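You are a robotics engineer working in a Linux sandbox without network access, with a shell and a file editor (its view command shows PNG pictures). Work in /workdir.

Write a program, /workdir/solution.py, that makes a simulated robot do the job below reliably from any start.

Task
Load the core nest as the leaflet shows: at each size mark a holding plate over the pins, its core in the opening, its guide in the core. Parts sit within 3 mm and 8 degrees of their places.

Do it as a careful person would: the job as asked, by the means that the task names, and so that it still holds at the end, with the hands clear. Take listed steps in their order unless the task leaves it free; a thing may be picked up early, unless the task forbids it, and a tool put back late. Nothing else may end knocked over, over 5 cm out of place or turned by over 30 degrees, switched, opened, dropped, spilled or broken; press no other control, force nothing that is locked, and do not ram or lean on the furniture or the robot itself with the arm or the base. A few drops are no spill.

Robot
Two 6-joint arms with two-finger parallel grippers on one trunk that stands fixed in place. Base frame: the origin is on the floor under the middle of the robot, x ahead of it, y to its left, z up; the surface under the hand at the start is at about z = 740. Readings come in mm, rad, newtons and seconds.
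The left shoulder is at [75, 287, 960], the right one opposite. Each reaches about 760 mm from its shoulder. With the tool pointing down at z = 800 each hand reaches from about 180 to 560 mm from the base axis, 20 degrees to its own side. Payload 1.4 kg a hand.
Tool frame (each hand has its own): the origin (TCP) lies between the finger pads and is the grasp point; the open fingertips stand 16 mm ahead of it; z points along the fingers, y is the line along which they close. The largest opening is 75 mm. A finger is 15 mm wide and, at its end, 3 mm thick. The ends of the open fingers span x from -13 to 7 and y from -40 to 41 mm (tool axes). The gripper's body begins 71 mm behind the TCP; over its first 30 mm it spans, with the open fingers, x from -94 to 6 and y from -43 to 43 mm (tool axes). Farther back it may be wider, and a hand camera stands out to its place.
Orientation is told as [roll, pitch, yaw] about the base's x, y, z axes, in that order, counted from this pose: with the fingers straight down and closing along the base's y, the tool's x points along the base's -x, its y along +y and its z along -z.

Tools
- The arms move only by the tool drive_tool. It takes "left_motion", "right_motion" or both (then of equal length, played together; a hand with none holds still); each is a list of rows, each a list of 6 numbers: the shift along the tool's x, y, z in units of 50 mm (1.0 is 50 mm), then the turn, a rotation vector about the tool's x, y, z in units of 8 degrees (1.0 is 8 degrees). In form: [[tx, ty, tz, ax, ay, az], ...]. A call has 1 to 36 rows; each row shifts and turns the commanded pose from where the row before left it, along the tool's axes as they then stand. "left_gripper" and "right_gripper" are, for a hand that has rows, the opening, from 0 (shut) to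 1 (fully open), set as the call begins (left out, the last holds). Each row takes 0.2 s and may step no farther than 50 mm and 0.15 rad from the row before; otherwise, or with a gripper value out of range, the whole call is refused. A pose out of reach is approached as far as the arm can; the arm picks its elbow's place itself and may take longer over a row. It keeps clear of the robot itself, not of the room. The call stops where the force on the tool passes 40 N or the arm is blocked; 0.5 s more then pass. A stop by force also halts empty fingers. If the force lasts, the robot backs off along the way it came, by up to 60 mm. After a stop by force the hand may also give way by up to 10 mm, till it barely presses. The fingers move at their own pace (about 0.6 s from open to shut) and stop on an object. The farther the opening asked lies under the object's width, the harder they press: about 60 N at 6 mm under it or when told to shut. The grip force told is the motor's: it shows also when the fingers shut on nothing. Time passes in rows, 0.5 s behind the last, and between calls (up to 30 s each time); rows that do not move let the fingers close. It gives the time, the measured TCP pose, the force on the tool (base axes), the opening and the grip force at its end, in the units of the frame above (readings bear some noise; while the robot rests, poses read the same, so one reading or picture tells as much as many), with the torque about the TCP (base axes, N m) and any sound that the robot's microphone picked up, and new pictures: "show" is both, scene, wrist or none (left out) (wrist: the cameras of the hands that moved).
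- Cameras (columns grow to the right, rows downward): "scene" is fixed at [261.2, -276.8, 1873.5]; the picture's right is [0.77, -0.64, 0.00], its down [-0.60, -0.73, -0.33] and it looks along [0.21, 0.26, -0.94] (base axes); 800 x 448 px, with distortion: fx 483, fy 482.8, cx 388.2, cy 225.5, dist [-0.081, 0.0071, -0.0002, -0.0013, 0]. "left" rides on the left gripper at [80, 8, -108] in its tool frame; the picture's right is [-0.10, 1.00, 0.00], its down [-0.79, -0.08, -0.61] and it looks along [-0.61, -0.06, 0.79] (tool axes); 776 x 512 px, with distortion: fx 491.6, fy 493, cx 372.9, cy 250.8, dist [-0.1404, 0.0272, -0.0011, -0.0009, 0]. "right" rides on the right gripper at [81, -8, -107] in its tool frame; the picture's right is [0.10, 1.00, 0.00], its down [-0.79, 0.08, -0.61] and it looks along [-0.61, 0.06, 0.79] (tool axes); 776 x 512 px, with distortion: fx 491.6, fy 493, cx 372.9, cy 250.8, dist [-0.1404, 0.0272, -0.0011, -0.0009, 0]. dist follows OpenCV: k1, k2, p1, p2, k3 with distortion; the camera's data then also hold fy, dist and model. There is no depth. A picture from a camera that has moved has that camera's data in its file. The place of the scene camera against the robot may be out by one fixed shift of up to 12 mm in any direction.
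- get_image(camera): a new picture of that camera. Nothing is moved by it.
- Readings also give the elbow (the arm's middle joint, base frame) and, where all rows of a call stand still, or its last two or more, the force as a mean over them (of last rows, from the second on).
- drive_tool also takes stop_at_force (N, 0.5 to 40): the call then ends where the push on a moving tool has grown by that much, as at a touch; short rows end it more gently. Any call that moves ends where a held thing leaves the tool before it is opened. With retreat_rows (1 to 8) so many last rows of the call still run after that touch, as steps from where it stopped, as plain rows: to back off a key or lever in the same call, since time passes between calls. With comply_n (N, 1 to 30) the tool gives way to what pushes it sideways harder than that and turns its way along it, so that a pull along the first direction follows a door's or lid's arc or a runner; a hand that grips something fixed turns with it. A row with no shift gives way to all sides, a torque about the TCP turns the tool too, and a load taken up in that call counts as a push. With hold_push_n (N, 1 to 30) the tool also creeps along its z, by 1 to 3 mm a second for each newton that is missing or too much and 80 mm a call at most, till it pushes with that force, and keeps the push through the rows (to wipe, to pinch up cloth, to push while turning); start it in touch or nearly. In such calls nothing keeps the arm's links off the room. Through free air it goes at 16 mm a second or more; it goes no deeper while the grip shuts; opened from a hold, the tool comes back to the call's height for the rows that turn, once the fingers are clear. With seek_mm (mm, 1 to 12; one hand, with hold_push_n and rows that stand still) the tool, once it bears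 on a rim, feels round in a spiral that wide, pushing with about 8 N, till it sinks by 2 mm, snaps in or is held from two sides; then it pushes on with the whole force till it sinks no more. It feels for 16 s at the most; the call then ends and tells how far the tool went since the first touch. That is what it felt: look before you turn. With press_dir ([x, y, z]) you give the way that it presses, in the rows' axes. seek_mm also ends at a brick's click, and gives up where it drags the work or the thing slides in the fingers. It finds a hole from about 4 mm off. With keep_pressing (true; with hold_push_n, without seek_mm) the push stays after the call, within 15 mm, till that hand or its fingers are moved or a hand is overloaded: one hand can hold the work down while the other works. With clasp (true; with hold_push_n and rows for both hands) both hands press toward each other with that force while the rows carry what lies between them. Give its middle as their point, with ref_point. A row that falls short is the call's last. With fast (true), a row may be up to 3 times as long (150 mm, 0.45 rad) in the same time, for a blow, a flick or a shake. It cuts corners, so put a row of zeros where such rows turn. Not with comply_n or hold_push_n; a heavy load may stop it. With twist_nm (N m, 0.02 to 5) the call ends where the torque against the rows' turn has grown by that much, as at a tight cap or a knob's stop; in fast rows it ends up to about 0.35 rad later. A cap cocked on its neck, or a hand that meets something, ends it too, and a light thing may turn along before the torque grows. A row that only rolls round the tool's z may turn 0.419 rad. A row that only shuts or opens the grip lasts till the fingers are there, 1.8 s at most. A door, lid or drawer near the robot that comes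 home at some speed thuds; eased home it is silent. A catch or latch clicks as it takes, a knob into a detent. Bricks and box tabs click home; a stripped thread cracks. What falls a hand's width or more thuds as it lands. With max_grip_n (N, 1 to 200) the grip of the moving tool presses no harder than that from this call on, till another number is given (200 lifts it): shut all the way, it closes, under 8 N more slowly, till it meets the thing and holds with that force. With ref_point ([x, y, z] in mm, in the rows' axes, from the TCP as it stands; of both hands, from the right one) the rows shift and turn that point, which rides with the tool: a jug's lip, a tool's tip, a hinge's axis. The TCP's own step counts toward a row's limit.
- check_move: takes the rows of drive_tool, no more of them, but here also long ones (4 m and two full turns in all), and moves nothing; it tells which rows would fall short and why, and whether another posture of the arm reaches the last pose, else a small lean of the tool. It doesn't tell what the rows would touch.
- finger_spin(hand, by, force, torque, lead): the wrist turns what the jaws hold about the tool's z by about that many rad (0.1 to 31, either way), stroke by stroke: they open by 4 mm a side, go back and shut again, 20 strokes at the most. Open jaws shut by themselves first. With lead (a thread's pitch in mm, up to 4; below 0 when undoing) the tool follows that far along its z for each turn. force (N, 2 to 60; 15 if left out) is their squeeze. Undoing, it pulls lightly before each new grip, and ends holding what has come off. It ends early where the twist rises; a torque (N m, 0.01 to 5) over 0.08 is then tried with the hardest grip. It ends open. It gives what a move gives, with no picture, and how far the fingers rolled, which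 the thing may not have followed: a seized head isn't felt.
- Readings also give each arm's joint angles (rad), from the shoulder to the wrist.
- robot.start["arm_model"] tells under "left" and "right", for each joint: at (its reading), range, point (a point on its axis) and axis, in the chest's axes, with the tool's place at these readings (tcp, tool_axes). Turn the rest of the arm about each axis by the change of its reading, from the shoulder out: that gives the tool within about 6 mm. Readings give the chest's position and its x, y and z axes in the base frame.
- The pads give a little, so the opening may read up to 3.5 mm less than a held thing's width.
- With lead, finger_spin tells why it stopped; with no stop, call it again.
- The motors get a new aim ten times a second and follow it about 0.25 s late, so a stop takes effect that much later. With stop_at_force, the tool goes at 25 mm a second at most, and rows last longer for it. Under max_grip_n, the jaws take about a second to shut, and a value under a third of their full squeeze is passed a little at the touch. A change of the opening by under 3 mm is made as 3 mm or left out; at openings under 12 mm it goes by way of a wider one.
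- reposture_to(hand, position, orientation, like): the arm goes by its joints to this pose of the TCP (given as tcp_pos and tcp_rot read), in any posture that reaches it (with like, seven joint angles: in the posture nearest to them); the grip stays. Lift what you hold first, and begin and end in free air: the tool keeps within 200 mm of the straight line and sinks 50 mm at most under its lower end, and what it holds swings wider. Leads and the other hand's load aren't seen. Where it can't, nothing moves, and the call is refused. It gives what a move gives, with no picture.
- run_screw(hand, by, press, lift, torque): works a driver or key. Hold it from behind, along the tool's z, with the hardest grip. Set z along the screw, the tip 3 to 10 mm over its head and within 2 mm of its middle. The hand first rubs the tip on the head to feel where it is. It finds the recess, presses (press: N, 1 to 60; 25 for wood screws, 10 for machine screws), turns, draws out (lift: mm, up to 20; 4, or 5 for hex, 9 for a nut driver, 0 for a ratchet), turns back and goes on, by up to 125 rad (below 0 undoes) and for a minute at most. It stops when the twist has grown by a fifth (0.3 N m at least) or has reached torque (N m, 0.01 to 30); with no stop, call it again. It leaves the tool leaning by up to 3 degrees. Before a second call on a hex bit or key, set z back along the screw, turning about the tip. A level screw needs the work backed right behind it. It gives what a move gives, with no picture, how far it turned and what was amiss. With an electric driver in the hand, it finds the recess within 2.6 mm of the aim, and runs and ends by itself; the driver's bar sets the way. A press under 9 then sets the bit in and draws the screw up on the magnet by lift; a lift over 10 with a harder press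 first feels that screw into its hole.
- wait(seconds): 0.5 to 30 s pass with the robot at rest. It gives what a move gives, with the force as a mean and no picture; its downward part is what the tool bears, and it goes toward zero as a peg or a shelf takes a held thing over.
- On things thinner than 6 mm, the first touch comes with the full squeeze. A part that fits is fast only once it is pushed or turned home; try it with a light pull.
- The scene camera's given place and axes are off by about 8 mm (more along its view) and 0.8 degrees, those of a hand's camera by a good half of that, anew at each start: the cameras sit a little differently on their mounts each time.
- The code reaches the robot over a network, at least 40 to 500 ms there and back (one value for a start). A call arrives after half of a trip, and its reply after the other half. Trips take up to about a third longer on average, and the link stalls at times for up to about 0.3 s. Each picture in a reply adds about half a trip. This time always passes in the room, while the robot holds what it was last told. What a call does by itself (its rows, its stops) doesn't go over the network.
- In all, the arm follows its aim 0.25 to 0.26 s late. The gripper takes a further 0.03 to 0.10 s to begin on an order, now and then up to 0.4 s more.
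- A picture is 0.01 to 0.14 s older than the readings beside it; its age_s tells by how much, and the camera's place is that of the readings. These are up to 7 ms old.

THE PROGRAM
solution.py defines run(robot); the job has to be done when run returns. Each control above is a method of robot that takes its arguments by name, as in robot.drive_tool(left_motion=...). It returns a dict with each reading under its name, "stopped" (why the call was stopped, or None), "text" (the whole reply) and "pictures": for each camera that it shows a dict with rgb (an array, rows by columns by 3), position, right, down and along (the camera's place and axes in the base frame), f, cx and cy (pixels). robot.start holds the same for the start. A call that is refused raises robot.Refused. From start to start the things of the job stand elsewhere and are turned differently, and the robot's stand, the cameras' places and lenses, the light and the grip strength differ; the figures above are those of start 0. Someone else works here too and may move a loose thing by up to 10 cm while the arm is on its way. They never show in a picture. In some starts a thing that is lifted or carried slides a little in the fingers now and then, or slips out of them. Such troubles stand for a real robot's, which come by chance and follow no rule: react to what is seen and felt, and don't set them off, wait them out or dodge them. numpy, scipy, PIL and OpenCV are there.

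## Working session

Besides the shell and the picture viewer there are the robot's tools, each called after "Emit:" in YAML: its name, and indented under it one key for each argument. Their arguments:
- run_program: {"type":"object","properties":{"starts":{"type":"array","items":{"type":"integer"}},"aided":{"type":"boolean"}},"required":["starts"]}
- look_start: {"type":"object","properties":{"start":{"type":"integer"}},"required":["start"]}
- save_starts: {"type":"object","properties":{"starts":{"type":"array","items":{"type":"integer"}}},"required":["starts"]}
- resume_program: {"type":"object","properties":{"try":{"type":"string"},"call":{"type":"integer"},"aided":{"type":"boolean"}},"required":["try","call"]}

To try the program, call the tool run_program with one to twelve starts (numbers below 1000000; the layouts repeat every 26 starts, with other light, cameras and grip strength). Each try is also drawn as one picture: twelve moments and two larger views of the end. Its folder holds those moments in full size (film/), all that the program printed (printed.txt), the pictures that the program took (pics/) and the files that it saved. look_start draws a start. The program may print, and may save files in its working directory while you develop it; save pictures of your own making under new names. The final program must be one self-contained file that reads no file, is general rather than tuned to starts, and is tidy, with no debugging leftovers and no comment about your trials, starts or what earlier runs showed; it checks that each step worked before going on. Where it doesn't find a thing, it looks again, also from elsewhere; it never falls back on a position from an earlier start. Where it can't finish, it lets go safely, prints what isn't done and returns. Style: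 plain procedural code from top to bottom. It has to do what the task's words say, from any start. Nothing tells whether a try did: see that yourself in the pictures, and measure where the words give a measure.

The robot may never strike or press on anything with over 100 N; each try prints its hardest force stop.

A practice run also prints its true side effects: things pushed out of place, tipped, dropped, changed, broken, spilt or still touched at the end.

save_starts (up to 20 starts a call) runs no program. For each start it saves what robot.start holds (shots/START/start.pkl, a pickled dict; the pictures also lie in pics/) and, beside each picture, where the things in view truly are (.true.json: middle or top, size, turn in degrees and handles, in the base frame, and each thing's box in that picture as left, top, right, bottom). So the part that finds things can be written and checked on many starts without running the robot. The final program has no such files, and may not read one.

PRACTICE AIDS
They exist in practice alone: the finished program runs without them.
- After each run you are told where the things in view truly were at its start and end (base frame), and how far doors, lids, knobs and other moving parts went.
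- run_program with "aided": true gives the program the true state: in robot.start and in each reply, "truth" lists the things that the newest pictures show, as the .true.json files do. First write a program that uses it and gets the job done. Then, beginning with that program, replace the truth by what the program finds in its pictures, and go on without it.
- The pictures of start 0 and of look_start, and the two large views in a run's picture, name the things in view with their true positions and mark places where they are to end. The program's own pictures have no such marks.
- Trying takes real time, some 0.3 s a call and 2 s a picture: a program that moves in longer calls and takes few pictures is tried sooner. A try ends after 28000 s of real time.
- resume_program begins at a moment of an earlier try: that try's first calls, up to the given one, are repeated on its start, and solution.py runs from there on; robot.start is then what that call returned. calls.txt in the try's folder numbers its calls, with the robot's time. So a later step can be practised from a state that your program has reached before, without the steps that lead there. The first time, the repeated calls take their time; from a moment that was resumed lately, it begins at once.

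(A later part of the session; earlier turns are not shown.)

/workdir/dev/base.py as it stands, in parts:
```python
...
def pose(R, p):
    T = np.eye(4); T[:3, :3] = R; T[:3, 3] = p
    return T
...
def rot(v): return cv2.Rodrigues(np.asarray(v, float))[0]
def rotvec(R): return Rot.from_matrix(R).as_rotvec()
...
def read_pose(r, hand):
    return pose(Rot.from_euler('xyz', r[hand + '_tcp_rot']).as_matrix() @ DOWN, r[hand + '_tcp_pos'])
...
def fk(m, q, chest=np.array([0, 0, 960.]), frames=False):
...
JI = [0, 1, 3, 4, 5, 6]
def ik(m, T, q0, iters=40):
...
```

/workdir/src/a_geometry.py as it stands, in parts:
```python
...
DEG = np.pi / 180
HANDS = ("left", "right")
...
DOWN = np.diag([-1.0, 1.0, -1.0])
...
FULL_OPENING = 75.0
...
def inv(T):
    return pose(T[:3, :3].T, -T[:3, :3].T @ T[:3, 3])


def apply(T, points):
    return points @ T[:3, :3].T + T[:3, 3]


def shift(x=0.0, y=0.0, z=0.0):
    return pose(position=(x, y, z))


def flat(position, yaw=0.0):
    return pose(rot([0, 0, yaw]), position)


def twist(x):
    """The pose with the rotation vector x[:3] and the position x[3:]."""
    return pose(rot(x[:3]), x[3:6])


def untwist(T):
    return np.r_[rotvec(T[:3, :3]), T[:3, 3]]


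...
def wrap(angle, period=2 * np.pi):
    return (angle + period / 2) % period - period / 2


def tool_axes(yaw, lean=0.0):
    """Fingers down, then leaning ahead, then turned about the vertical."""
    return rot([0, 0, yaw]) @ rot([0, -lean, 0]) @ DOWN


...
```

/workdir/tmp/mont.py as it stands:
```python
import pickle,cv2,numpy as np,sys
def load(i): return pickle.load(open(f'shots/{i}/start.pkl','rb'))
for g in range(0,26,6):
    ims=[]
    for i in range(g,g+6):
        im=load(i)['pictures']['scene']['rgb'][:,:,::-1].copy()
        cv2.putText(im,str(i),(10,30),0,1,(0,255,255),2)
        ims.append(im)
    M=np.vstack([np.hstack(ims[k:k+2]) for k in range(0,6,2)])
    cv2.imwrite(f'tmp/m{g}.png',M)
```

View /workdir/start0/pics/000_scene.png

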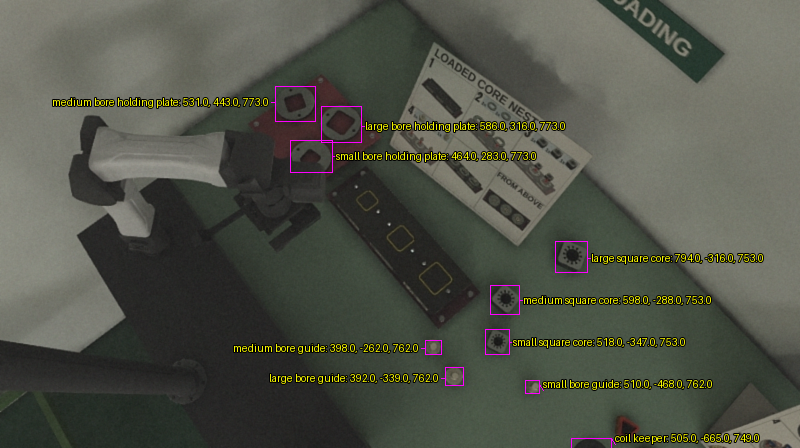

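```bash
cd /workdir; cat tmp/k2.py; echo ------; cat tmp/h4.py; echo ------; cat tmp/t1.py; echo -----; cat tmp/r1.py; echo ----; cat tmp/s2.py; python3 -c "
import pickle
s=pickle.load(open('shots/0/start.pkl','rb'))
import pprint
print(s.keys())
pprint.pprint(s['arm_model'],width=200,compact=True)
print(s['text'][:1500])
"; cat shots/0/pics/*scene.true.json | head -c 3000
```

```text
import sys; sys.path.insert(0,'dev')
from vis import *
out=pickle.load(open('tmp/k1.pkl','rb'))
for s,(M,L) in out.items():
  for hand in ('left','right'):
    V=[l for l in L if l[1]==hand and l[0]=='view' and l[-1]>=70]
    X=inv(V[0][4])@V[0][3]
    W0=V[0][3]@V[0][6]; a=np.arctan2(W0[1,0],W0[0,0])
    def Wn(x): return pose(rot([0,0,a+x[0]]),W0[:3,3]+x[1:4])
    for mode in ('D','D+B','D+q'):
        def res(x,VV=V):
            R=[]
            for l in VV:
                tool=l[3]@inv(X)
                if mode=='D+B': tool=pose(rot([x[10],x[11],0])@tool[:3,:3],tool[:3,3])
                if mode=='D+q':
                    dq=np.zeros(7); dq[[1,3,4,5]]=x[10:14]; tool=fk(M[hand],l[5]+dq)@inv(fk(M[hand],l[5]))@tool
                true=Wn(x)@inv(l[6])@inv(X); e=tool@delta(x[4:10])
                R.append(np.r_[np.degrees(rotvec(true[:3,:3]@e[:3,:3].T))*3,true[:3,3]-e[:3,3]])
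            return np.array(R)
        o=least_squares(lambda x:np.r_[res(x).ravel(),x*.01],np.zeros(14),loss='soft_l1'); x=o.x; r=res(x)
        print(s,hand,mode,len(V),'W',Wn(x)[:3,3].round(1),np.degrees(a+x[0]).round(1),'D',np.degrees(x[4:7]).round(1),x[7:10].round(1),'x',np.degrees(x[10:]).round(1),'sd deg',(r[:,:3].std(0)/3).round(2),'mm',r[:,3:].std(0).round(1))
    S=[l for l in L if l[1]==hand and l[0]=='step']
    d1=[];d2=[];d3=[]
    for l in S:
        true=Wn(x)@inv(l[6])@inv(X); tool=l[3]@inv(X)
        d1.append(true[:3,3]-tool[:3,3]); d2.append(true[:3,3]-l[4][:3,3]); d3.append(np.degrees(rotvec(true[:3,:3]@tool[:3,:3].T)))
    print('   step: sd vs cam',np.std(d1,0),'vs tcp',np.std(d2,0),np.std(d3,0))
------
import sys; sys.path.insert(0,'dev')
from vis import *
st,log=pickle.load(open('runs/005_start2/e2.pkl','rb'))
def line(p,q,n,o): p,q=np.array(p,float),np.array(q,float); t=((np.arange(n)+.5)/n)[:,None]; return p+t*(q-p),np.tile((q-p)/np.linalg.norm(q-p)*.1,(n,1)),np.tile(o,(n,1))
def model(s,w):
    L=[]
    for g in(-1,1):
        y=lambda t:g*(w/2+t)
        L+=[line([s[0],y(s[1]),15],[s[2],y(s[3]),-5],12,[0,g,0]),line([s[7],y(s[8]),-10],[s[9],y(s[10]),-30],10,[0,g,0]),line([6.5,y(.3),16],[6.5,y(1.5),16],4,[0,0,1])]
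        if w>50: L+=[line([s[4],y(0),14],[s[5],y(0),-10],14,[0,-g,0]),line([4,y(0),16],[s[6],y(0),16],4,[0,-g,0])]
    return cat(*L)
def nrm(pic,T,P,Tn,O):
    uv=proj(pic,app(T,P)); t=proj(pic,app(T,P+Tn))-uv; n=np.c_[t[:,1],-t[:,0]]; n/=np.linalg.norm(n,axis=1)[:,None]
    return uv,n*np.sign(((proj(pic,app(T,P+.1*O))-uv)*n).sum(1))[:,None]
G=[]
for h in('left','right'): G.append((inv(read_pose(st,h))@cam_pose(st['pictures'][h]),[(r['pictures'][h],r[h+'_width']) for tag,hh,T,r in log if tag=='finger' and hh==h]))
for k in(2,3,5):
    s3,l3=pickle.load(open(f'runs/006_start{k}/e3.pkl','rb'))
    for tag,h,T,r in l3[:2]: G.append((inv(read_pose(s3,h))@cam_pose(s3['pictures'][h]),[(r['pictures'][h],75),(s3['pictures'][h],75)]))
for X,_ in G: X[:3,3]=[80,8*np.sign(X[1,3]),-107.3]
s=np.array([6.5,2.2,6.5,5.6,-9,-28,-4,6.5,7,6.5,14.5]); off=np.zeros((len(G),3))
def Tof(X,o): return inv(pose(X[:3,:3],X[:3,3]+o))
def dark(pic): return -cv2.GaussianBlur(pic['rgb'].astype(np.float32).max(2),(0,0),1)
def coarse(X,V):
    g=np.arange(-14,14.1,1.); O=np.stack(np.meshgrid(g,g,g),-1).reshape(-1,3); sc=0
    for pic,w in V[:2]:
        P,Tn,Ou=model(s,w); uv,n=nrm(pic,Tof(X,0),P,Tn,Ou); U=proj(pic,app(inv(X),P[None]-O[:,None])); im=np.log(-dark(pic)+5)
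        sc=sc+np.clip(sample(im,U+3*n)-sample(im,U-3*n),-.3,.3).mean(1)
    return O[sc.argmax()]
off=np.array([coarse(*g) for g in G])
for it,R in enumerate((6,5,3,3,2)):
    obs=[]
    for i,(X,V) in enumerate(G):
        for pic,w in V:
            uv,n=nrm(pic,Tof(X,off[i]),*model(s,w)); d,b=edges(dark(pic),uv,n,R); obs.append((i,pic,w,uv+d[:,None]*n,n,b>6))
    def f(x):
        ss=s+x[:11]; o=off+x[11:].reshape(-1,3)
        return np.concatenate([((proj(pic,app(Tof(G[i][0],o[i]),model(ss,w)[0]))-tg)*n).sum(1)[ok] for i,pic,w,tg,n,ok in obs]+[x*.1])
    o=least_squares(f,np.zeros(11+off.size),loss='cauchy',f_scale=R/5); s=s+o.x[:11]; off=off+o.x[11:].reshape(-1,3)
print(s,np.median(np.abs(o.fun)));print(off.T)
for h in('left','right'):
    A=[]
    for i in range(40):
        z=pickle.load(open(f'shots/{i}/start.pkl','rb')); X=inv(read_pose(z,h))@cam_pose(z['pictures'][h]); X[:3,3]=[80,8*np.sign(X[1,3]),-107.3]; A.append(coarse(X,[(z['pictures'][h],75)]))
    print(h,np.median(A,0),np.std(A,0),np.abs(A).max(0),np.degrees(rotvec(X[:3,:3])),X[:3,:3].round(4).tolist())
------
import sys,pickle,time,json
exec(open('src/a_geometry.py').read()+open('src/b_vision.py').read())
np.set_printoptions(precision=1,suppress=True,linewidth=200)
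sys.path.insert(0,'dev'); import base,vis
# right-hand survey pictures with a camera pose corrected by the nest
for k in (2,3,5):
    st,log=pickle.load(open(f'runs/006_start{k}/e3.pkl','rb'))
    truth={t['name']:t for t in json.load(open(f'shots/{k}/pics/000_scene.true.json'))['things']}
    for tag,h,T,r in log[:2]:
        pic=r['pictures'][h]; tool=base.read_pose(r,h); X=inv(tool)@base.cam_pose(pic)
        v=make_view(pic,tool,X,75); t=time.time()
        for kind in (('plate',) if h=='left' else ('core','guide')):
            z=768 if kind=='plate' else 740
            spots=[]
            for size in range(3):
                for p in round_spots(v,(kind,size),z,4):
                    if all(np.linalg.norm(p-s)>8 for s in spots): spots.append(p)
            for p in spots:
                F=[fit_upright(v,(kind,s),p,{}) for s in range(3)]
                print(k,h,kind,p[:2].round(0),[(round(float(f.quality),2),f.count) for f in F])
        print(time.time()-t,[(n[0]+n.split()[-1][0],t['centre'][:2]) for n,t in truth.items()] if h=='right' else '')
-----
import sys; sys.path.insert(0,'dev')
from vis import *
M=pickle.load(open('shots/0/start.pkl','rb'))['arm_model']
def minlean(h,p,yaw,qmin=0.6):
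    for l in range(0,62,3):
        q,e=ik(M[h],pose(tool_rot(np.radians(yaw),np.radians(l)),p),M[h]['at'])
        if e<.1 and q[3]>qmin: return l
    return -1
print('right arm at nest, TCP z 830; yaw 0/90/-10/10')
for y in (-250,-150,-100,-50,0,50,100,150,200): print(y,[[minlean('right',[x,y,830],a) for a in (0,90,-10,10)] for x in (500,550)])
print('right arm table z 760, radial distance; yaw off 0,20,45')
for d in (480,520,560,600,640,670,700,720,734): print(d,[minlean('right',[60+d,-300,760],a) for a in (0,20,45)],[minlean('right',[60+d,-300,760],a,.35) for a in (0,20,45)])
----
import sys; sys.path.insert(0,'dev')
from vis import *
st,log=pickle.load(open('runs/006_start2/e3.pkl','rb'))
M,L=pickle.load(open('tmp/k1.pkl','rb'))[2]
S=[r for tag,h,T,r in log if tag=='side']; N=[l for l in L if l[0]=='side']
r=S[0]; pic=r['pictures']['right']
Wn=pose(rot([0,0,np.radians(-90.3)]),[502.5,-73.8,781.9]); C=Wn@inv(N[0][6])
dq=np.zeros(7); dq[[1,3,4,5]]=np.radians([.3,.5,-.2,2]); q=np.array(r['left_joint angles'])
tool=fk(M['left'],q+dq)@delta(np.r_[np.radians([0,0,-1.3]),-3.2,4.4,-9.5])
T=inv(C)@tool@pose(np.array([[1,0,0],[0,0,1],[0,-1,0.]]),[0,0,0])
im=rect(pic,T,-110,40,-30,120,-37.5,0.2); im=np.clip(im*1.8,0,255).astype(np.uint8)
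for x in range(0,750,50): cv2.line(im,(x,0),(x,750),(255,255,0) if x==550 else (90,90,160),1)
for y in range(0,750,50): cv2.line(im,(0,y),(750,y),(255,255,0) if y==600 else (90,90,160),1)
# wrist view with a grid for picking points
st,log=pickle.load(open('runs/005_start2/e2.pkl','rb'))
p=[r['pictures'][h] for tag,h,T,r in log if tag=='finger' and h=='right']
cv2.imwrite('tmp/a.png',im[...,::-1])
# stereo of the silhouettes in a rectified tool frame
X=inv(read_pose(st,'right'))@cam_pose(st['pictures']['right'])
print(X)
dict_keys(['stopped', 'text', 'time', 'left_tcp_pos', 'left_tcp_rot', 'left_wrist_force', 'left_torque', 'left_width', 'left_grip_force', 'left_joint angles', 'left_elbow', 'right_tcp_pos', 'right_tcp_rot', 'right_wrist_force', 'right_torque', 'right_width', 'right_grip_force', 'right_joint angles', 'right_elbow', 'chest position', 'chest axes', 'pictures', 'arm_model'])
{'left': {'at': [0.72745, 0.21834, 0.0, 1.42995, 1.48562, 1.56224, 0.72536],
          'axis': [[0.0, 0.0, -1.0], [0.6649, 0.7469, 0.0], [0.0, 0.0, 0.0], [0.6649, 0.7469, 0.0], [0.6649, 0.7469, 0.0], [0.7469, -0.6649, 0.0076], [0.0, 0.0114, 0.9999]],
          'point': [[60.0, 300.0, -40.9], [74.9, 286.7, 0.0], [74.9, 286.7, 0.0], [117.6, 248.6, 257.7], [303.6, 83.1, 298.6], [333.5, 56.5, 224.9], [304.0, 82.4, 189.3]],
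          'range': [[-2.58309, 3.01942], [-1.53589, 2.05949], [0.0, 0.0], [0.03491, 3.05433], [-1.53589, 1.53589], [0.03491, 3.10669], [-2.05949, 2.05949]],
          'slides': [False, False, False, False, False, False, False],
          'tcp': [260.0, 81.0, 58.3],
          'tool_axes': [[-1.0, 0.0021, 0.0], [0.0021, 0.9999, -0.0114], [0.0, -0.0114, -0.9999]]},
 'right': {'at': [-0.72763, 0.07069, 0.0, 1.55491, 1.50186, 1.58197, -0.72414],
           'axis': [[0.0, 0.0, 1.0], [0.6651, 0.7467, 0.0], [0.0, 0.0, 0.0], [0.6651, 0.7467, 0.0], [0.6651, 0.7467, 0.0], [-0.7466, 0.6651, -0.0142], [0.0032, -0.0178, -0.9998]],
           'point': [[60.0, -300.0, -40.9], [75.0, -313.3, 0.0], [75.0, -313.3, 0.0], [88.9, -325.7, 263.3], [274.0, -490.6, 309.8], [304.2, -517.6, 236.4], [274.9, -491.9, 200.6]],
           'range': [[-2.58309, 3.01942], [-1.53589, 2.05949], [0.0, 0.0], [0.03491, 3.05433], [-1.53589, 1.53589], [0.03491, 3.10669], [-2.05949, 2.05949]],
           'slides': [False, False, False, False, False, False, False],
           'tcp': [231.3, -494.1, 69.4],
           'tool_axes': [[-1.0, 0.0036, -0.0032], [0.0037, 0.9998, -0.0178], [0.0032, -0.0178, -0.9998]]}}
time: 0.0
left_tcp_pos: [260.0, 81.0, 1018.4]
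left_tcp_rot: [-0.012, 0.0, -0.002]
left_wrist_force: [-0.3, -0.1, 0.2]
left_torque: [0.01, 0.04, 0.0]
left_width: 75.0
left_grip_force: 0.0
left_joint angles: [0.728, 0.218, 0.0, 1.429, 1.485, 1.562, 0.726]
left_elbow: [117.9, 249.0, 1218.0]
right_tcp_pos: [231.1, -494.2, 1029.5]
right_tcp_rot: [-0.017, -0.004, -0.003]
right_wrist_force: [0.3, 0.4, 0.1]
right_torque: [-0.01, -0.01, 0.01]
right_width: 75.0
right_grip_force: 0.0
right_joint angles: [-0.728, 0.07, 0.0, 1.555, 1.501, 1.581, -0.724]
right_elbow: [89.0, -326.0, 1223.0]
chest position: [-0.1, -0.0, 959.8]
chest axes: [[1.0, -0.0004, 0.0], [0.0004, 1.0, 0.0], [0.0, 0.0, 1.0]]
{"time_s": 0.0, "things": [{"name": "small bore holding plate", "centre": [464.0, 283.0, 773.0], "size": [104.0, 104.0, 10.0], "yaw": -78.0, "tilt": 0, "foot_top_z": [768.0, 778.0], "box": [290, 140, 332, 172]}, {"name": "small square core", "centre": [518.0, -347.0, 753.0], "size": [42.0, 42.0, 26.0], "yaw": 23.0, "tilt": 0, "foot_top_z": [740.0, 766.0], "box": [485, 329, 509, 354]}, {"name": "small bore guide", "centre": [510.0, -468.0, 762.0], "size": [28.0, 28.0, 44.0], "yaw": -125.0, "tilt": 0, "foot_top_z": [740.0, 784.0], "box": [525, 380, 539, 393]}, {"name": "medium bore holding plate", "centre": [531.0, 443.0, 773.0], "size": [104.0, 104.0, 10.0], "yaw": -110.0, "tilt": 0, "foot_top_z": [768.0, 778.0], "box": [275, 86, 315, 121]}, {"name": "medium square core", "centre": [598.0, -288.0, 753.0], "size": [50.0, 50.0, 26.0], "yaw": 8.0, "tilt": 0, "foot_top_z": [740.0, 766.0], "box": [490, 285, 519, 314]}, {"name": "medium bore guide", "centre": [398.0, -262.0, 762.0], "size": [33.0, 33.0, 44.0], "yaw": -110.0, "tilt": 0, "foot_top_z": [740.0, 784.0], "box": [425, 340, 441, 354]}, {"name": "large bore holding plate", "centre": [586.0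, 316.0, 773.0], "size": [104.0, 104.0, 10.0], "yaw": -74.0, "tilt": 0, "foot_top_z": [768.0, 778.0], "box": [321, 106, 361, 142]}, {"name": "large square core", "centre": [794.0, -316.0, 753.0], "size": [58.0, 58.0, 26.0], "yaw": 25.0, "tilt": 0, "foot_top_z": [740.0, 766.0], "box": [555, 241, 587, 272]}, {"name": "large bore guide", "centre": [392.0, -339.0, 762.0], "size": [38.0, 38.0, 44.0], "yaw": -56.0, "tilt": 0, "foot_top_z": [740.0, 784.0], "box": [445, 367, 463, 385]}, {"name": "coil keeper", "centre": [505.0, -665.0, 749.0], "size": [84.0, 84.0, 18.0], "yaw": -90.0, "tilt": 0, "foot_top_z": [740.0, 758.0], "box": [571, 438, 611, 472]}]}
```

```bash
cd /workdir; ls runs/006_start2 runs/006_start2/pics | head -30; cat runs/006_start2/printed.txt | head; cat runs/006_start2/calls.txt | head -12; cat dev/mont.py; which python3 python; python3 --version
```

```text
runs/006_start2:
calls.txt
e3.pkl
film
film.png
pics
printed.txt
solution.py

runs/006_start2/pics:
000_left.json
000_left.png
000_right.json
000_right.png
000_scene.json
000_scene.png
001_left.json
001_left.png
002_right.json
002_right.png
005_right.json
005_right.png
008_right.json
008_right.png
010_right.json
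010_right.png
015_left.json
015_left.png
016_left.json
016_left.png
1 1.3 s drive_tool
2 3.3 s drive_tool
3 5.8 s drive_tool
4 9.8 s drive_tool
5 12.8 s drive_tool
6 13.8 s drive_tool
7 16.8 s drive_tool
8 18.0 s drive_tool
9 22.1 s drive_tool
10 24.5 s drive_tool
11 27.3 s drive_tool
12 29.5 s drive_tool
import sys,cv2,numpy as np
out=sys.argv[1]; cols=int(sys.argv[2]); sc=float(sys.argv[3])
ims=[]
for f in sys.argv[4:]:
    im=cv2.imread(f); im=cv2.resize(im,None,fx=sc,fy=sc,interpolation=cv2.INTER_AREA if sc<1 else cv2.INTER_CUBIC)
    cv2.putText(im,f.split('/')[-1],(5,15),0,0.5,(0,255,255),1); ims.append(im)
h=max(i.shape[0] for i in ims); w=max(i.shape[1] for i in ims)
ims=[cv2.copyMakeBorder(i,0,h-i.shape[0],0,w-i.shape[1],0) for i in ims]
while len(ims)%cols: ims.append(np.zeros_like(ims[0]))
cv2.imwrite(out,np.vstack([np.hstack(ims[k:k+cols]) for k in range(0,len(ims),cols)]))
/bin/python3
/bin/python
Python 3.13.15
```

```bash
cd /workdir; cat > tmp/lay.py <<'E'
import json,glob,numpy as np
def truth(i):
    T={}
    for k in (i,i+26):
        for f in glob.glob(f'shots/{k}/pics/*.true.json'):
            for t in json.load(open(f))['things']: T.setdefault(t['name'],t)
    return T
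if __name__=='__main__':
    names={}
    for i in range(26):
        T=truth(i)
        for n,t in T.items(): names.setdefault(n,(t['size'],t['foot_top_z']))
        parts=[t for n,t in T.items() if n.split()[0] in('small','medium','large') and n.split()[-1] in('plate','core','guide')]
        oth=[t for n,t in T.items() if t not in parts and 'leaf' not in n and 'nest' not in n]
        d=min([(round(float(np.hypot(*(np.array(p['centre'])-o['centre'])[:2]))),p['name'],o['name']) for p in parts for o in oth],default=None)
        far=max([(round(float(np.hypot(p['centre'][0]-60,p['centre'][1]-300))),p['name'][:6]) for p in parts if 'plate' in p['name']],default=None)
        farg=max([(round(float(np.hypot(p['centre'][0]-60,p['centre'][1]+300))),p['name'][:6]) for p in parts if 'guide' in p['name']],default=None)
        nearg=min([round(float(np.hypot(p['centre'][0]-60,p['centre'][1]+300))) for p in parts if 'plate' not in p['name']],default=None)
        pp=min([round(float(np.hypot(*(np.array(p['centre'])-o['centre'])[:2]))) for p in parts for o in parts if p is not o and 'plate' not in p['name']])
        L=[(t['centre'][:2],t['yaw']) for n,t in T.items() if 'leaf' in n]
        print(i,len(parts),d,far,farg,nearg,pp,L)
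    for n,v in names.items(): print(n,v)
E
python3 tmp/lay.py
```

```text
0 9 (197, 'small bore guide', 'coil keeper') (526, 'large ') (480, 'small ') 334 77 []
1 9 None (519, 'large ') (426, 'small ') 331 77 []
2 9 (161, 'small square core', 'coil keeper') (511, 'large ') (420, 'large ') 296 98 []
3 9 (174, 'small bore guide', 'coil keeper') (528, 'large ') (499, 'large ') 351 87 []
4 9 (157, 'small square core', 'coil keeper') (530, 'large ') (427, 'small ') 334 74 []
5 9 (149, 'small square core', 'coil keeper') (512, 'large ') (470, 'small ') 268 94 []
6 9 None (493, 'large ') (436, 'large ') 205 75 []
7 9 (225, 'small square core', 'coil keeper') (519, 'large ') (391, 'small ') 241 136 []
8 9 (164, 'small bore guide', 'coil keeper') (507, 'large ') (424, 'small ') 288 87 []
9 9 (200, 'small square core', 'coil keeper') (523, 'large ') (564, 'large ') 327 64 []
10 9 (227, 'small bore guide', 'coil keeper') (572, 'large ') (403, 'medium') 284 102 []
11 9 None (523, 'large ') (476, 'medium') 316 109 []
12 9 (271, 'large bore guide', 'coil keeper') (568, 'large ') (495, 'large ') 353 93 []
13 9 (191, 'small square core', 'coil keeper') (515, 'large ') (404, 'small ') 294 93 [([718.0, 47.0], -90.0)]
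14 9 (188, 'small square core', 'coil keeper') (517, 'large ') (503, 'small ') 234 72 []
15 9 None (514, 'large ') (349, 'small ') 260 70 []
16 9 (155, 'small bore guide', 'coil keeper') (535, 'large ') (494, 'small ') 303 101 []
17 9 (216, 'small square core', 'coil keeper') (521, 'large ') (512, 'large ') 278 69 []
18 9 (276, 'small bore guide', 'coil keeper') (572, 'large ') (482, 'large ') 284 119 []
19 9 None (609, 'large ') (464, 'large ') 394 82 []
20 9 (207, 'small square core', 'coil keeper') (524, 'large ') (395, 'medium') 284 88 []
21 9 (197, 'small square core', 'coil keeper') (514, 'large ') (539, 'medium') 299 79 []
22 9 (223, 'large bore guide', 'coil keeper') (510, 'large ') (432, 'large ') 245 108 []
23 9 (179, 'small square core', 'coil keeper') (564, 'large ') (455, 'large ') 343 65 [([699.0, 96.0], -84.0)]
24 9 None (509, 'large ') (358, 'small ') 235 71 []
25 9 None (529, 'large ') (389, 'small ') 314 90 []
small bore holding plate ([104.0, 104.0, 10.0], [768.0, 778.0])
small square core ([42.0, 42.0, 26.0], [740.0, 766.0])
small bore guide ([28.0, 28.0, 44.0], [740.0, 784.0])
medium bore holding plate ([104.0, 104.0, 10.0], [768.0, 778.0])
medium square core ([50.0, 50.0, 26.0], [740.0, 766.0])
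medium bore guide ([33.0, 33.0, 44.0], [740.0, 784.0])
large bore holding plate ([104.0, 104.0, 10.0], [768.0, 778.0])
large square core ([58.0, 58.0, 26.0], [740.0, 766.0])
large bore guide ([38.0, 38.0, 44.0], [740.0, 784.0])
coil keeper ([84.0, 84.0, 18.0], [740.0, 758.0])
blue coil ([42.0, 48.0, 20.0], [740.0, 760.0])
red coil ([42.0, 48.0, 20.0], [740.0, 760.0])
yellow coil ([42.0, 48.0, 20.0], [740.0, 760.0])
leaflet ([420.0, 193.0, 265.0], [740.0, 1005.0])
```

```bash
cd /workdir; df -h . | tail -1; cat > tmp/f3.py <<'E'
import sys; sys.path.insert(0,'dev')
from base import *
for k in (2,3,5):
    st,log=pickle.load(open(f'runs/006_start{k}/e3.pkl','rb'))
    for hand in ('left','right'):
        m=st['arm_model'][hand]; prev=np.array(st[hand+'_joint angles']); A=[]
        for tag,h,T,r in log:
            if h!=hand: continue
            q=np.array(r[hand+'_joint angles']); qc,_=ik(m,T,q); qr,_=ik(m,read_pose(r,h),q)
            # direction at the end of the straight move
            if A or True:
                Tp=fk(m,prev); Tn=pose(T[:3,:3]@rot(0.08*rotvec(T[:3,:3].T@Tp[:3,:3])),T[:3,3]+.08*(Tp[:3,3]-T[:3,3])); qn,_=ik(m,Tn,qc)
            if tag=='view': A.append(np.r_[(qc-qr)[JI],(qc-qn)[JI],(qr-q)[JI]]*1e3)
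            prev=qc
        A=np.array(A); out=[]
        for j in range(6):
            p=A[A[:,6+j]>8,j]; n=A[A[:,6+j]<-8,j]
            out.append('%5.1f±%.1f/%5.1f±%.1f'%(p.mean(),p.std(),n.mean(),n.std()) if len(p) and len(n) else '-')
        print(k,hand[0],' | '.join(out), A[:,12:].std(0).round(1))
E
python3 tmp/f3.py
```

```text
/dev/vda        252G  2.0G   80G   3% /
2 l   4.1±2.9/ -5.1±3.6 |  20.7±5.8/ -8.7±4.8 |  -0.4±8.1/-21.7±10.2 |  12.4±5.5/ -2.0±7.7 |   5.6±2.1/ -5.9±3.6 |   5.3±4.5/ -7.5±4.4 [0.9 0.6 1.3 1.1 1.1 1. ]
2 r   4.0±1.7/ -3.7±1.9 |   5.1±12.1/-10.3±0.8 |   1.0±3.0/  3.5±21.0 |  -7.1±15.5/ -4.8±5.2 |   6.0±2.5/ -7.9±4.0 |   5.4±2.6/ -7.0±3.8 [0.6 1.5 2.9 1.8 0.8 0.8]
3 l   4.5±1.1/ -3.1±1.8 |  14.3±6.3/-16.6±3.6 |  10.4±5.2/-13.6±9.6 |  13.3±7.0/ -7.1±2.4 |   6.3±2.2/ -5.3±1.4 |   4.9±1.8/ -7.0±2.1 [0.6 0.8 1.6 1.6 0.6 0.9]
3 r   1.5±1.8/ -2.6±2.2 |  13.4±4.9/-18.8±2.1 |  14.9±6.5/ -6.2±12.5 |  -1.2±7.8/ -9.3±5.1 |   6.8±4.1/ -4.3±2.6 |   4.8±2.1/ -4.3±2.0 [0.7 1.1 1.9 1.1 1.1 1.2]
5 l   4.1±1.8/ -3.1±2.6 |  15.1±7.1/-14.9±3.1 |   6.8±5.5/-15.2±12.3 |  11.5±5.9/ -1.2±5.7 |   4.9±1.1/ -7.7±0.8 |   5.8±2.1/ -5.2±3.3 [0.5 0.9 1.2 1.3 0.9 1.1]
5 r   3.4±1.6/ -3.9±1.5 |  12.1±3.3/-16.6±0.8 |  11.9±1.1/ -6.0±9.4 |   1.0±5.3/ -7.0±3.9 |   5.1±2.9/ -5.7±2.1 |   4.5±2.2/ -6.7±1.0 [0.6 1.3 2.2 1.6 0.7 1.1]
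```

```bash
cd /workdir; cat > src/c_arm.py <<'E'


# ---------------------------------------------------------------- arms

JOINTS = [0, 1, 3, 4, 5, 6]
FRICTION = np.array([4, 15, 10, 6, 5.5, 5.5]) * 1e-3  # how far each joint trails its command
LEAST_ELBOW = 0.45


def nearest_rotation(columns):
    u, _, vt = np.linalg.svd(np.array(columns, float).T)
    return u @ vt


def about(axis, point, angle):
    R = rot(axis * angle)
    return pose(R, point - R @ point)


def angle_about(axis, start, end):
    sine = np.linalg.det([axis, start, end])
    return np.arctan2(sine, start @ end - (start @ axis) * (end @ axis))


def read_pose(reply, hand):
    turn = Rotation.from_euler("xyz", reply[hand + "_tcp_rot"]).as_matrix()
    return pose(turn @ DOWN, reply[hand + "_tcp_pos"])


def make_arm(robot, hand):
    start, model = robot.start, robot.start["arm_model"][hand]
    at, limits, points, axes = (np.array(model[key], float)[JOINTS]
                                for key in ("at", "range", "point", "axis"))
    axes /= np.linalg.norm(axes, axis=1, keepdims=True)
    points += start["chest position"]
    points[4] = points[5] + axes[5] * ((points[4] - points[5]) @ axes[5])  # the wrist's centre
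    tool = pose(nearest_rotation(model["tool_axes"]), np.add(model["tcp"], start["chest position"]))
    picture = start["pictures"][hand]
    camera = pose(nearest_rotation([picture[key] for key in ("right", "down", "along")]),
                  picture["position"])
    arm = SimpleNamespace(robot=robot, hand=hand, at=at, limits=limits, points=points, axes=axes,
                          tool=tool, mount=inv(read_pose(start, hand)) @ camera,
                          errors=np.zeros(14), sightings=[], held=None, in_hand=None,
                          heading=np.zeros(6), lost_track=True)
    take_readings(arm, start)
    arm.goal = arm.joints
    return arm


def forward(arm, joints):
    """The tool's pose, as the robot would read it, at these joint angles."""
    T = np.eye(4)
    for axis, point, angle in zip(arm.axes, arm.points, joints - arm.at):
        T = T @ about(axis, point, angle)
    return T @ arm.tool


def inverse(arm, T, least_elbow=0.0):
    """The joint angles for a pose; for one too far out, those of the nearest with its axes."""
    up, pitch, _, _, side, roll = arm.axes
    foot, shoulder, elbow, wrist, centre, _ = arm.points
    move = T @ inv(arm.tool)
    swing = angle_about(up, centre - foot, apply(move, centre) - foot)
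    move = about(up, foot, -swing) @ move
    along = move[:3, :3] @ roll
    square = angle_about(side, roll, pitch)
    sway = square - np.sign(square) * np.arccos(np.clip(pitch @ along, -1, 1))
    slope = angle_about(pitch, rot(side * sway) @ roll, along)
    spin = roll @ rotvec(rot(-side * sway) @ rot(-pitch * slope) @ move[:3, :3])
    target = apply(move, centre) - rot(pitch * slope) @ (centre - wrist) - shoulder
    upper, fore = elbow - shoulder, wrist - elbow
    cosine = (target @ target - upper @ upper - fore @ fore) / 2
    cosine /= np.linalg.norm(upper) * np.linalg.norm(fore)
    bend = np.arccos(np.clip(cosine, -1, 1)) - angle_about(pitch, upper, fore)
    bend = max(bend, least_elbow - arm.at[2])
    lift = angle_about(pitch, upper + rot(pitch * bend) @ fore, target)
    return wrap(arm.at + (swing, lift, bend, slope - lift - bend, sway, spin))


def corrections(errors):
    """An arm's errors as the pose of its base, its joints' offsets and the pose of its tool."""
    return flat(errors[:3], errors[3]), np.r_[0, errors[4:8], 0], twist(errors[8:])


def tool_pose(arm, joints=None, errors=None):
    """Where the tool truly is."""
    base, offsets, end = corrections(arm.errors if errors is None else errors)
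    return base @ forward(arm, (arm.joints if joints is None else joints) + offsets) @ end


def joints_for(arm, T):
    """The joint angles that bring the tool truly to T."""
    base, offsets, end = corrections(arm.errors)
    return inverse(arm, inv(base) @ T @ inv(end), LEAST_ELBOW + offsets[2]) - offsets


def strain(arm, T):
    """How near to its joints' limits a pose brings an arm; infinite if it is out of reach."""
    joints = joints_for(arm, T)
    room = np.minimum(joints - arm.limits[:, 0], arm.limits[:, 1] - joints)
    room[2] = min(room[2], joints[2] - LEAST_ELBOW - 0.05)
    return np.inf if room.min() < 0.06 else np.sum(1 / (room + 0.3))


def take_readings(arm, reply):
    arm.reply = reply
    arm.joints = inverse(arm, read_pose(reply, arm.hand))
    arm.opening = reply[arm.hand + "_width"]


def rows_through(arm, commands, pace):
    """The rows of drive_tool that lead from the first of these joint angles through the others."""
    rows, here = [], forward(arm, commands[0])
    most = pace * np.array([0.07, 0.07, 0.07, 26.0, 26.0, 26.0])
    for start, end in zip(commands, commands[1:]):
        poses = [forward(arm, joints) for joints in np.linspace(start, end, 5)]
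        longest = max(np.abs(untwist(inv(a) @ b) / most).max() for a, b in zip(poses, poses[1:]))
        for joints in np.linspace(start, end, int(4 * longest) + 2)[1:]:
            there = forward(arm, joints)
            step = untwist(inv(here) @ there)
            rows.append(np.r_[step[3:] / 50, step[:3] / (8 * DEG)].tolist())
            here = there
    return rows


def command_afresh(arm):
    """Tells the arm outright where to be, so that the rows that follow start from a known pose."""
    arm.goal, arm.heading = arm.joints, np.zeros(6)
    T = forward(arm, arm.goal)
    turn = Rotation.from_matrix(T[:3, :3] @ DOWN).as_euler("xyz")
    take_readings(arm, arm.robot.reposture_to(hand=arm.hand, position=T[:3, 3].tolist(),
                                              orientation=turn.tolist(),
                                              like=arm.reply[arm.hand + "_joint angles"]))
    arm.lost_track = False


def drive(arm, path, opening=None, look=False, pace=1.0, **options):
    """Moves an arm through these joint angles, leading each joint by its friction."""
    commands = [arm.goal + FRICTION * arm.heading]
    for joints in path:
        joints = np.clip(joints, arm.limits[:, 0] + 0.03, arm.limits[:, 1] - 0.03)
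        heading = np.where(np.abs(joints - arm.goal) > 1e-3, np.sign(joints - arm.goal), arm.heading)
        if (heading != arm.heading).any():
            commands.append(arm.goal + FRICTION * heading)
        commands.append(joints + FRICTION * heading)
        arm.goal, arm.heading = joints, heading
    rows = rows_through(arm, commands, pace)
    for first in range(0, len(rows), 36):
        call = {arm.hand + "_motion": rows[first:first + 36], **options}
        if opening is not None:
            call[arm.hand + "_gripper"] = float(np.clip(opening / FULL_OPENING, 0, 1))
        if look and first + 36 >= len(rows):
            call["show"] = "wrist"
        take_readings(arm, arm.robot.drive_tool(**call))
        if arm.reply["stopped"]:
            arm.goal, arm.heading, arm.lost_track = arm.joints, np.zeros(6), True
            return False
    return True
E
cat > dev/x1.py <<'E'

import pickle
np.set_printoptions(precision=1, suppress=True, linewidth=200)
def run(robot):
    rng=np.random.default_rng(0); log=[]
    for hand,sg in (('left',1),('right',-1)):
        arm=make_arm(robot,hand)
        command_afresh(arm); print(arm.reply['text'][:200] if hand=='left' else '')
        print('afresh',(arm.goal-arm.joints)*1e3)
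        for k in range(30):
            while True:
                T=pose(tool_axes(rng.uniform(-.6,.6),rng.uniform(0,.5)),(rng.uniform(330,500),sg*rng.uniform(60,300),rng.uniform(850,900)))
                if np.isfinite(strain(arm,T)): break
            q=joints_for(arm,T)
            if k%3: q=arm.goal+rng.choice([-1,1],6)*rng.uniform(.005,.03,6)
            d=q-arm.goal
            ok=drive(arm,[q]); log.append((hand,k,d,arm.heading,arm.goal,arm.joints,ok))
        # stroke repeatability
        T=pose(tool_axes(0,.1),(480,sg*120,850)); q=joints_for(arm,T); up=joints_for(arm,shift(z=20)@T)-q
        back=np.where(up<0,-1,1)*np.maximum(np.abs(up),2*FRICTION)
        for k in range(8):
            drive(arm,[q+back,q+.3*back,q]); print('stroke',(arm.goal-arm.joints)*1e3,forward(arm,arm.joints)[:3,3]-T[:3,3],np.array(arm.reply[hand+'_joint angles'])[JOINTS]*1e3)
        # press on the table
        T=pose(tool_axes(0,0),(340,sg*60,800)); drive(arm,[joints_for(arm,shift(z=50)@T),joints_for(arm,T)],opening=0)
        for z in range(790,700,-6):
            T[2,3]=z; ok=drive(arm,[joints_for(arm,T)]+[joints_for(arm,T)]*0,pace=.3)
            print('press',z,forward(arm,arm.joints)[:3,3],arm.reply[hand+'_wrist_force'],arm.reply['stopped'])
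            if not ok: print(arm.reply['text']); break
        for k in range(3):
            drive(arm,[joints_for(arm,shift(z=25)@forward(arm,arm.goal))]); print('up',(arm.goal-arm.joints)*1e3,forward(arm,arm.joints)[:3,3]-forward(arm,arm.goal)[:3,3])
        command_afresh(arm); print('afresh',(arm.goal-arm.joints)*1e3)
        drive(arm,[joints_for(arm,pose(tool_axes(0,0),(260,sg*300,980)))]); print('park',(arm.goal-arm.joints)*1e3)
    pickle.dump(log,open('x1.pkl','wb'))
E
cat src/a_geometry.py src/b_vision.py src/c_arm.py dev/x1.py > solution.py
cat > tmp/t2.py <<'E'
import pickle,time
exec(open('solution.py').read())
rb=SimpleNamespace(start=pickle.load(open('shots/3/start.pkl','rb')))
rng=np.random.default_rng(0)
for h in HANDS:
    a=make_arm(rb,h); print(a.joints,a.at, a.mount[:3,3])
    w=0;t=time.time()
    for k in range(500):
        q=np.array([rng.uniform(-1,1),rng.uniform(-.5,1.4),rng.uniform(.5,2),rng.uniform(-1,1.5),rng.uniform(.6,2.5),rng.uniform(-2,2)])
        T=forward(a,q)
        if np.hypot(*(apply(T@inv(a.tool),a.points[4])-a.points[0])[:2])<150: continue
        w=max(w,np.abs(inverse(a,T)-q).max())
    print(w,time.time()-t)
E
python3 tmp/t2.py
```

```text
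[0.7 0.2 1.5 1.4 1.6 0.7] [0.7 0.2 1.5 1.4 1.6 0.7] [  79.4    8.5 -106.7]
3.1421081094776317 0.13499069213867188
[-0.7  0.1  1.6  1.4  1.6 -0.7] [-0.7  0.1  1.6  1.4  1.6 -0.7] [  79.2   -8.  -105.7]
9.231197943493363e-05 0.12803244590759277
```

Emit:
run_program:
  starts: [2,3]

```text
start 2: the program ran to its end; ended at 192 s after 120 calls; force stops 0; side effects: none; picture: runs/007_start2/film.png
truly, at the start (base frame, mm): small bore holding plate middle [464.0, 233.0, 773.0], turned -78.0 degrees; small square core middle [554.0, -562.0, 753.0], turned 66.0 degrees; small bore guide middle [327.0, -427.0, 762.0], turned 15.0 degrees; medium bore holding plate middle [464.0, 367.0, 773.0], turned -110.0 degrees; medium square core middle [584.0, -340.0, 753.0], turned -68.0 degrees; medium bore guide middle [454.0, -346.0, 762.0], turned -162.0 degrees; large bore holding plate middle [571.0, 310.0, 773.0], turned -67.0 degrees; large square core middle [596.0, -445.0, 753.0], turned 102.0 degrees; large bore guide middle [455.0, -444.0, 762.0], turned -123.0 degrees; coil keeper middle [505.0, -715.0, 749.0], turned -90.0 degrees
truly, at the end (base frame, mm): small bore holding plate middle [464.0, 233.0, 773.0], turned -78.0 degrees; small square core middle [554.0, -562.0, 753.0], turned 66.0 degrees; small bore guide middle [327.0, -427.0, 762.0], turned 15.0 degrees; medium bore holding plate middle [464.0, 367.0, 773.0], turned -110.0 degrees; medium square core middle [584.0, -340.0, 753.0], turned -68.0 degrees; medium bore guide middle [454.0, -346.0, 762.0], turned -162.0 degrees; large bore holding plate middle [571.0, 310.0, 773.0], turned -67.0 degrees; large square core middle [596.0, -445.0, 753.0], turned 102.0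 degrees; large bore guide middle [455.0, -444.0, 762.0], turned -123.0 degrees
3] [0.0, 1.6, 7.9] None
press 742 [338.4  58.3 756.7] [-0.5, 1.4, 10.7] None
press 736 [338.4  58.3 756.4] [-1.7, 2.3, 13.3] None
press 730 [338.2  58.3 756. ] [-1.2, 2.5, 15.5] None
press 724 [338.3  58.5 755.6] [-1.7, 2.2, 19.2] None
press 718 [338.4  58.4 755.5] [-3.3, 3.9, 22.4] None
press 712 [338.3  58.2 755.2] [-2.8, 4.9, 25.3] None
press 706 [338.2  58.  754.8] [-2.7, 4.5, 27.7] None
up [  2.1  49.1  30.9 -95.5  17.6   4.2] [-1.2 -1.6 26. ]
up [ -0.2  -3.1  17.2 -25.7  11.2  -2.2] [-1.2 -1.6  3. ]
up [  0.1  -0.4  17.1 -15.4  10.2  -1.9] [ 1.2 -3.   3.7]
afresh [ 0.2 -2.1  1.1 -1.2  0.4  1.2]
park [ 4.  10.1 -8.3 -0.7 -2.   4. ]

afresh [-1.6 -1.   0.7 -1.1 -1.4 -1.6]
stroke [-4.1 -5.3 -3.3 -1.6 -6.4 -8.5] [-2.1  0.4 -3.1] [ 386.  895. 1054. 1110. 1613.  387.]
stroke [ -1.9   0.6 -11.8   6.4  -1.3  -0.1] [-1.8 -0.  -2.6] [ 384.  890. 1061. 1103. 1611.  380.]
stroke [-0.4 -5.1  6.4 -2.4 -0.  -4.4] [ 0.5  0.6 -0.7] [ 384.  894. 1047. 1110. 1607.  384.]
stroke [-0.7 -6.7 -2.4  1.5 -0.2 -1. ] [-1.1 -0.1 -3.5] [ 384.  895. 1054. 1105. 1607.  382.]
stroke [ -0.2   5.4 -11.9   3.7  -1.8   2.7] [-1.6 -1.  -0.5] [ 382.  885. 1061. 1105. 1611.  379.]
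stroke [ 0.8 -6.5  0.7 -3.5  1.   4.5] [-1.2 -0.9 -2.6] [ 382.  897. 1049. 1112. 1607.  377.]
stroke [  0.6 -15.6  22.4  -8.6  -1.8  -3.5] [ 2.4  0.5 -1.5] [ 382.  904. 1030. 1115. 1609.  384.]
stroke [ 2.8 -6.5  2.3 -3.3  2.9 -1.5] [-0.5 -1.  -2.2] [ 380.  897. 1049. 1110. 1606.  382.]
press 790 [337.4 -59.5 788.9] [0.3, -0.5, 1.0] None
press 784 [337.1 -59.5 782.4] [0.2, -0.2, 1.0] None
press 778 [336.7 -59.4 776.6] [1.0, -0.1, 1.8] None
press 772 [336.9 -58.8 769.4] [0.6, 0.0, 1.8] None
press 766 [336.5 -60.4 763.5] [-2.7, -1.3, 1.8] None
press 760 [336.9 -59.6 757.7] [1.0, 1.2, 3.1] None
press 754 [336.9 -59.6 757.6] [-1.4, -1.2, 5.6] None
press 748 [336.9 -59.6 757.4] [-0.7, -2.1, 7.4] None
press 742 [336.8 -59.5 757.3] [-2.6, -2.1, 11.7] None
press 736 [336.7 -59.4 757.3] [-3.8, -3.4, 14.1] None
press 730 [336.4 -58.8 757.1] [-2.9, -6.1, 18.0] None
press 724 [336.4 -59.  757. ] [-2.7, -4.2, 20.6] None
press 718 [336.4 -58.9 756.9] [-2.7, -4.8, 23.1] None
press 712 [336.5 -59.  756.8] [-2.7, -4.9, 27.3] None
press 706 [336.5 -58.9 756.7] [-2.5, -5.2, 30.6] None
up [  4.4  53.8  22.6 -94.6  25.8   2.5] [-3.1  0.9 26.5]
up [  0.7  -4.5  13.2 -24.3  17.7   0.8] [-2.8  1.2  2. ]
up [-3.5  1.5 -2.9  8.6 14.6 -3.6] [-1.3  3.8  0.1]
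afresh [ 0.2 -1.8  1.9 -3.3  2.4  0.2]
park [  3.2  16.4 -10.   -1.4  -3.   -0.8]

start 3: the program ran to its end; ended at 175 s after 120 calls; force stops 0; side effects: none; picture: runs/007_start3/film.png
truly, at the start (base frame, mm): small bore holding plate middle [464.0, 283.0, 773.0], turned -78.0 degrees; small square core middle [624.0, -467.0, 753.0], turned -140.0 degrees; small bore guide middle [499.0, -491.0, 762.0], turned -46.0 degrees; medium bore holding plate middle [495.0, 426.0, 773.0], turned -129.0 degrees; medium square core middle [563.0, -306.0, 753.0], turned -157.0 degrees; medium bore guide middle [411.0, -314.0, 762.0], turned -117.0 degrees; large bore holding plate middle [583.0, 372.0, 773.0], turned -66.0 degrees; large square core middle [684.0, -389.0, 753.0], turned -8.0 degrees; large bore guide middle [545.0, -417.0, 762.0], turned 61.0 degrees; coil keeper middle [505.0, -665.0, 749.0], turned -90.0 degrees
truly, at the end (base frame, mm): small bore holding plate middle [464.0, 283.0, 773.0], turned -78.0 degrees; small square core middle [624.0, -467.0, 753.0], turned -140.0 degrees; small bore guide middle [499.0, -491.0, 762.0], turned -46.0 degrees; medium bore holding plate middle [495.0, 426.0, 773.0], turned -129.0 degrees; medium square core middle [563.0, -306.0, 753.0], turned -157.0 degrees; medium bore guide middle [411.0, -314.0, 762.0], turned -117.0 degrees; large bore holding plate middle [583.0, 372.0, 773.0], turned -66.0 degrees; large square core middle [684.0, -389.0, 753.0], turned -8.0 degrees; large bore guide middle [545.0, -417.0, 762.0], turned 61.0 degrees
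9.3 755.8] [-1.8, 1.8, 6.0] None
press 742 [337.8  59.2 755.2] [-2.4, 2.0, 10.3] None
press 736 [338.   59.5 754.7] [-3.9, 3.2, 13.1] None
press 730 [337.8  59.  754.4] [-3.0, 3.0, 15.3] None
press 724 [337.8  59.  754. ] [-2.3, 3.1, 17.8] None
press 718 [337.4  58.8 753.5] [-2.6, 2.5, 21.5] None
press 712 [337.7  58.9 753.1] [-2.5, 4.0, 24.0] None
press 706 [337.9  58.9 752.8] [-3.2, 3.7, 26.3] None
up [  3.1  50.   22.2 -87.1  18.5  -1.8] [-2.  -1.  24.6]
up [  4.   -2.    9.  -19.7  18.1  -1. ] [-2.1 -0.4  2. ]
up [ 4.3  7.8  0.8 -3.5 18.6 -0.8] [-0.1 -1.8  3.5]
afresh [ 1.8 -1.8  1.  -0.8  1.2 -0.2]
park [ 1.6  0.7 -1.1  2.4 -6.  -0.4]

afresh [-0.5 -0.1  0.5 -0.4 -0.  -0.5]
stroke [  0.3   3.8 -16.4   8.3   0.    4.1] [-1.9 -1.1 -2.3] [ 382.  885. 1068. 1100. 1607.  377.]
stroke [  2.    2.6 -20.3   9.5   3.8   4.7] [-2.7 -1.6 -3.7] [ 380.  888. 1070. 1101. 1604.  375.]
stroke [-1.6 -2.7 -2.6 -3.9  1.2 -3.9] [-2.2  0.3 -1.7] [ 384.  892. 1054. 1112. 1606.  384.]
stroke [-2.4 -3.2 -1.5 -4.5 -4.2 -3.7] [-1.9 -0.2 -1.7] [ 386.  894. 1052. 1114. 1613.  386.]
stroke [-0.9  0.8 -6.4 -1.   2.2 -5.1] [-2.1  0.2 -1.1] [ 384.  888. 1058. 1110. 1606.  386.]
stroke [ -1.4   4.7 -12.9   2.6  -3.1   0.4] [-2.3 -0.8 -1. ] [ 384.  885. 1066. 1105. 1611.  380.]
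stroke [ 1.6 -6.3  1.3 -4.3 -1.7 -0.8] [-0.9 -1.4 -2.4] [ 380.  894. 1054. 1110. 1609.  382.]
stroke [ 0.3 -8.3  8.6 -6.5  0.6  2.1] [-0.1 -0.2 -1.5] [ 382.  895. 1047. 1112. 1607.  379.]
press 790 [337.1 -59.2 787.9] [-1.1, 0.2, 2.3] None
press 784 [336.  -59.6 781.8] [-0.5, -0.6, 0.6] None
press 778 [334.4 -60.  774.8] [-3.4, -2.5, 0.5] None
press 772 [335.2 -59.  771. ] [-0.4, -0.1, 2.6] None
press 766 [336.4 -59.4 765.1] [0.9, 0.6, 1.0] None
press 760 [335.2 -60.1 758.3] [-0.4, 0.2, 1.7] None
press 754 [335.8 -59.6 756.4] [-0.8, -0.8, 6.2] None
press 748 [335.8 -59.7 756. ] [-1.4, -2.5, 7.8] None
press 742 [336.  -60.  755.7] [-3.4, -1.3, 10.1] None
press 736 [335.7 -59.7 755.4] [-3.6, -3.8, 12.9] None
press 730 [335.3 -59.4 755.4] [-2.8, -2.0, 15.6] None
press 724 [335.2 -59.4 755.1] [-3.6, -3.7, 18.2] None
press 718 [335.1 -59.2 755. ] [-1.2, -2.6, 21.4] None
press 712 [335.  -58.9 754.5] [-2.3, -5.3, 24.5] None
press 706 [335.1 -58.9 754.4] [-3.2, -4.1, 28.1] None
up [  1.   58.2   7.6 -79.6  25.1   3. ] [-5.   0.9 25. ]
up [  1.4   2.2   1.4 -12.   17.3   5.4] [-2.9  0.6  1.9]
up [ 1.9  5.7 -2.1 -1.7 16.   4.8] [-1.3  1.3  2.1]
afresh [ 0.8 -1.7  0.8  0.5  2.8  0.7]
park [ 3.2  7.2 -9.9  2.7 -2.   5.2]
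```

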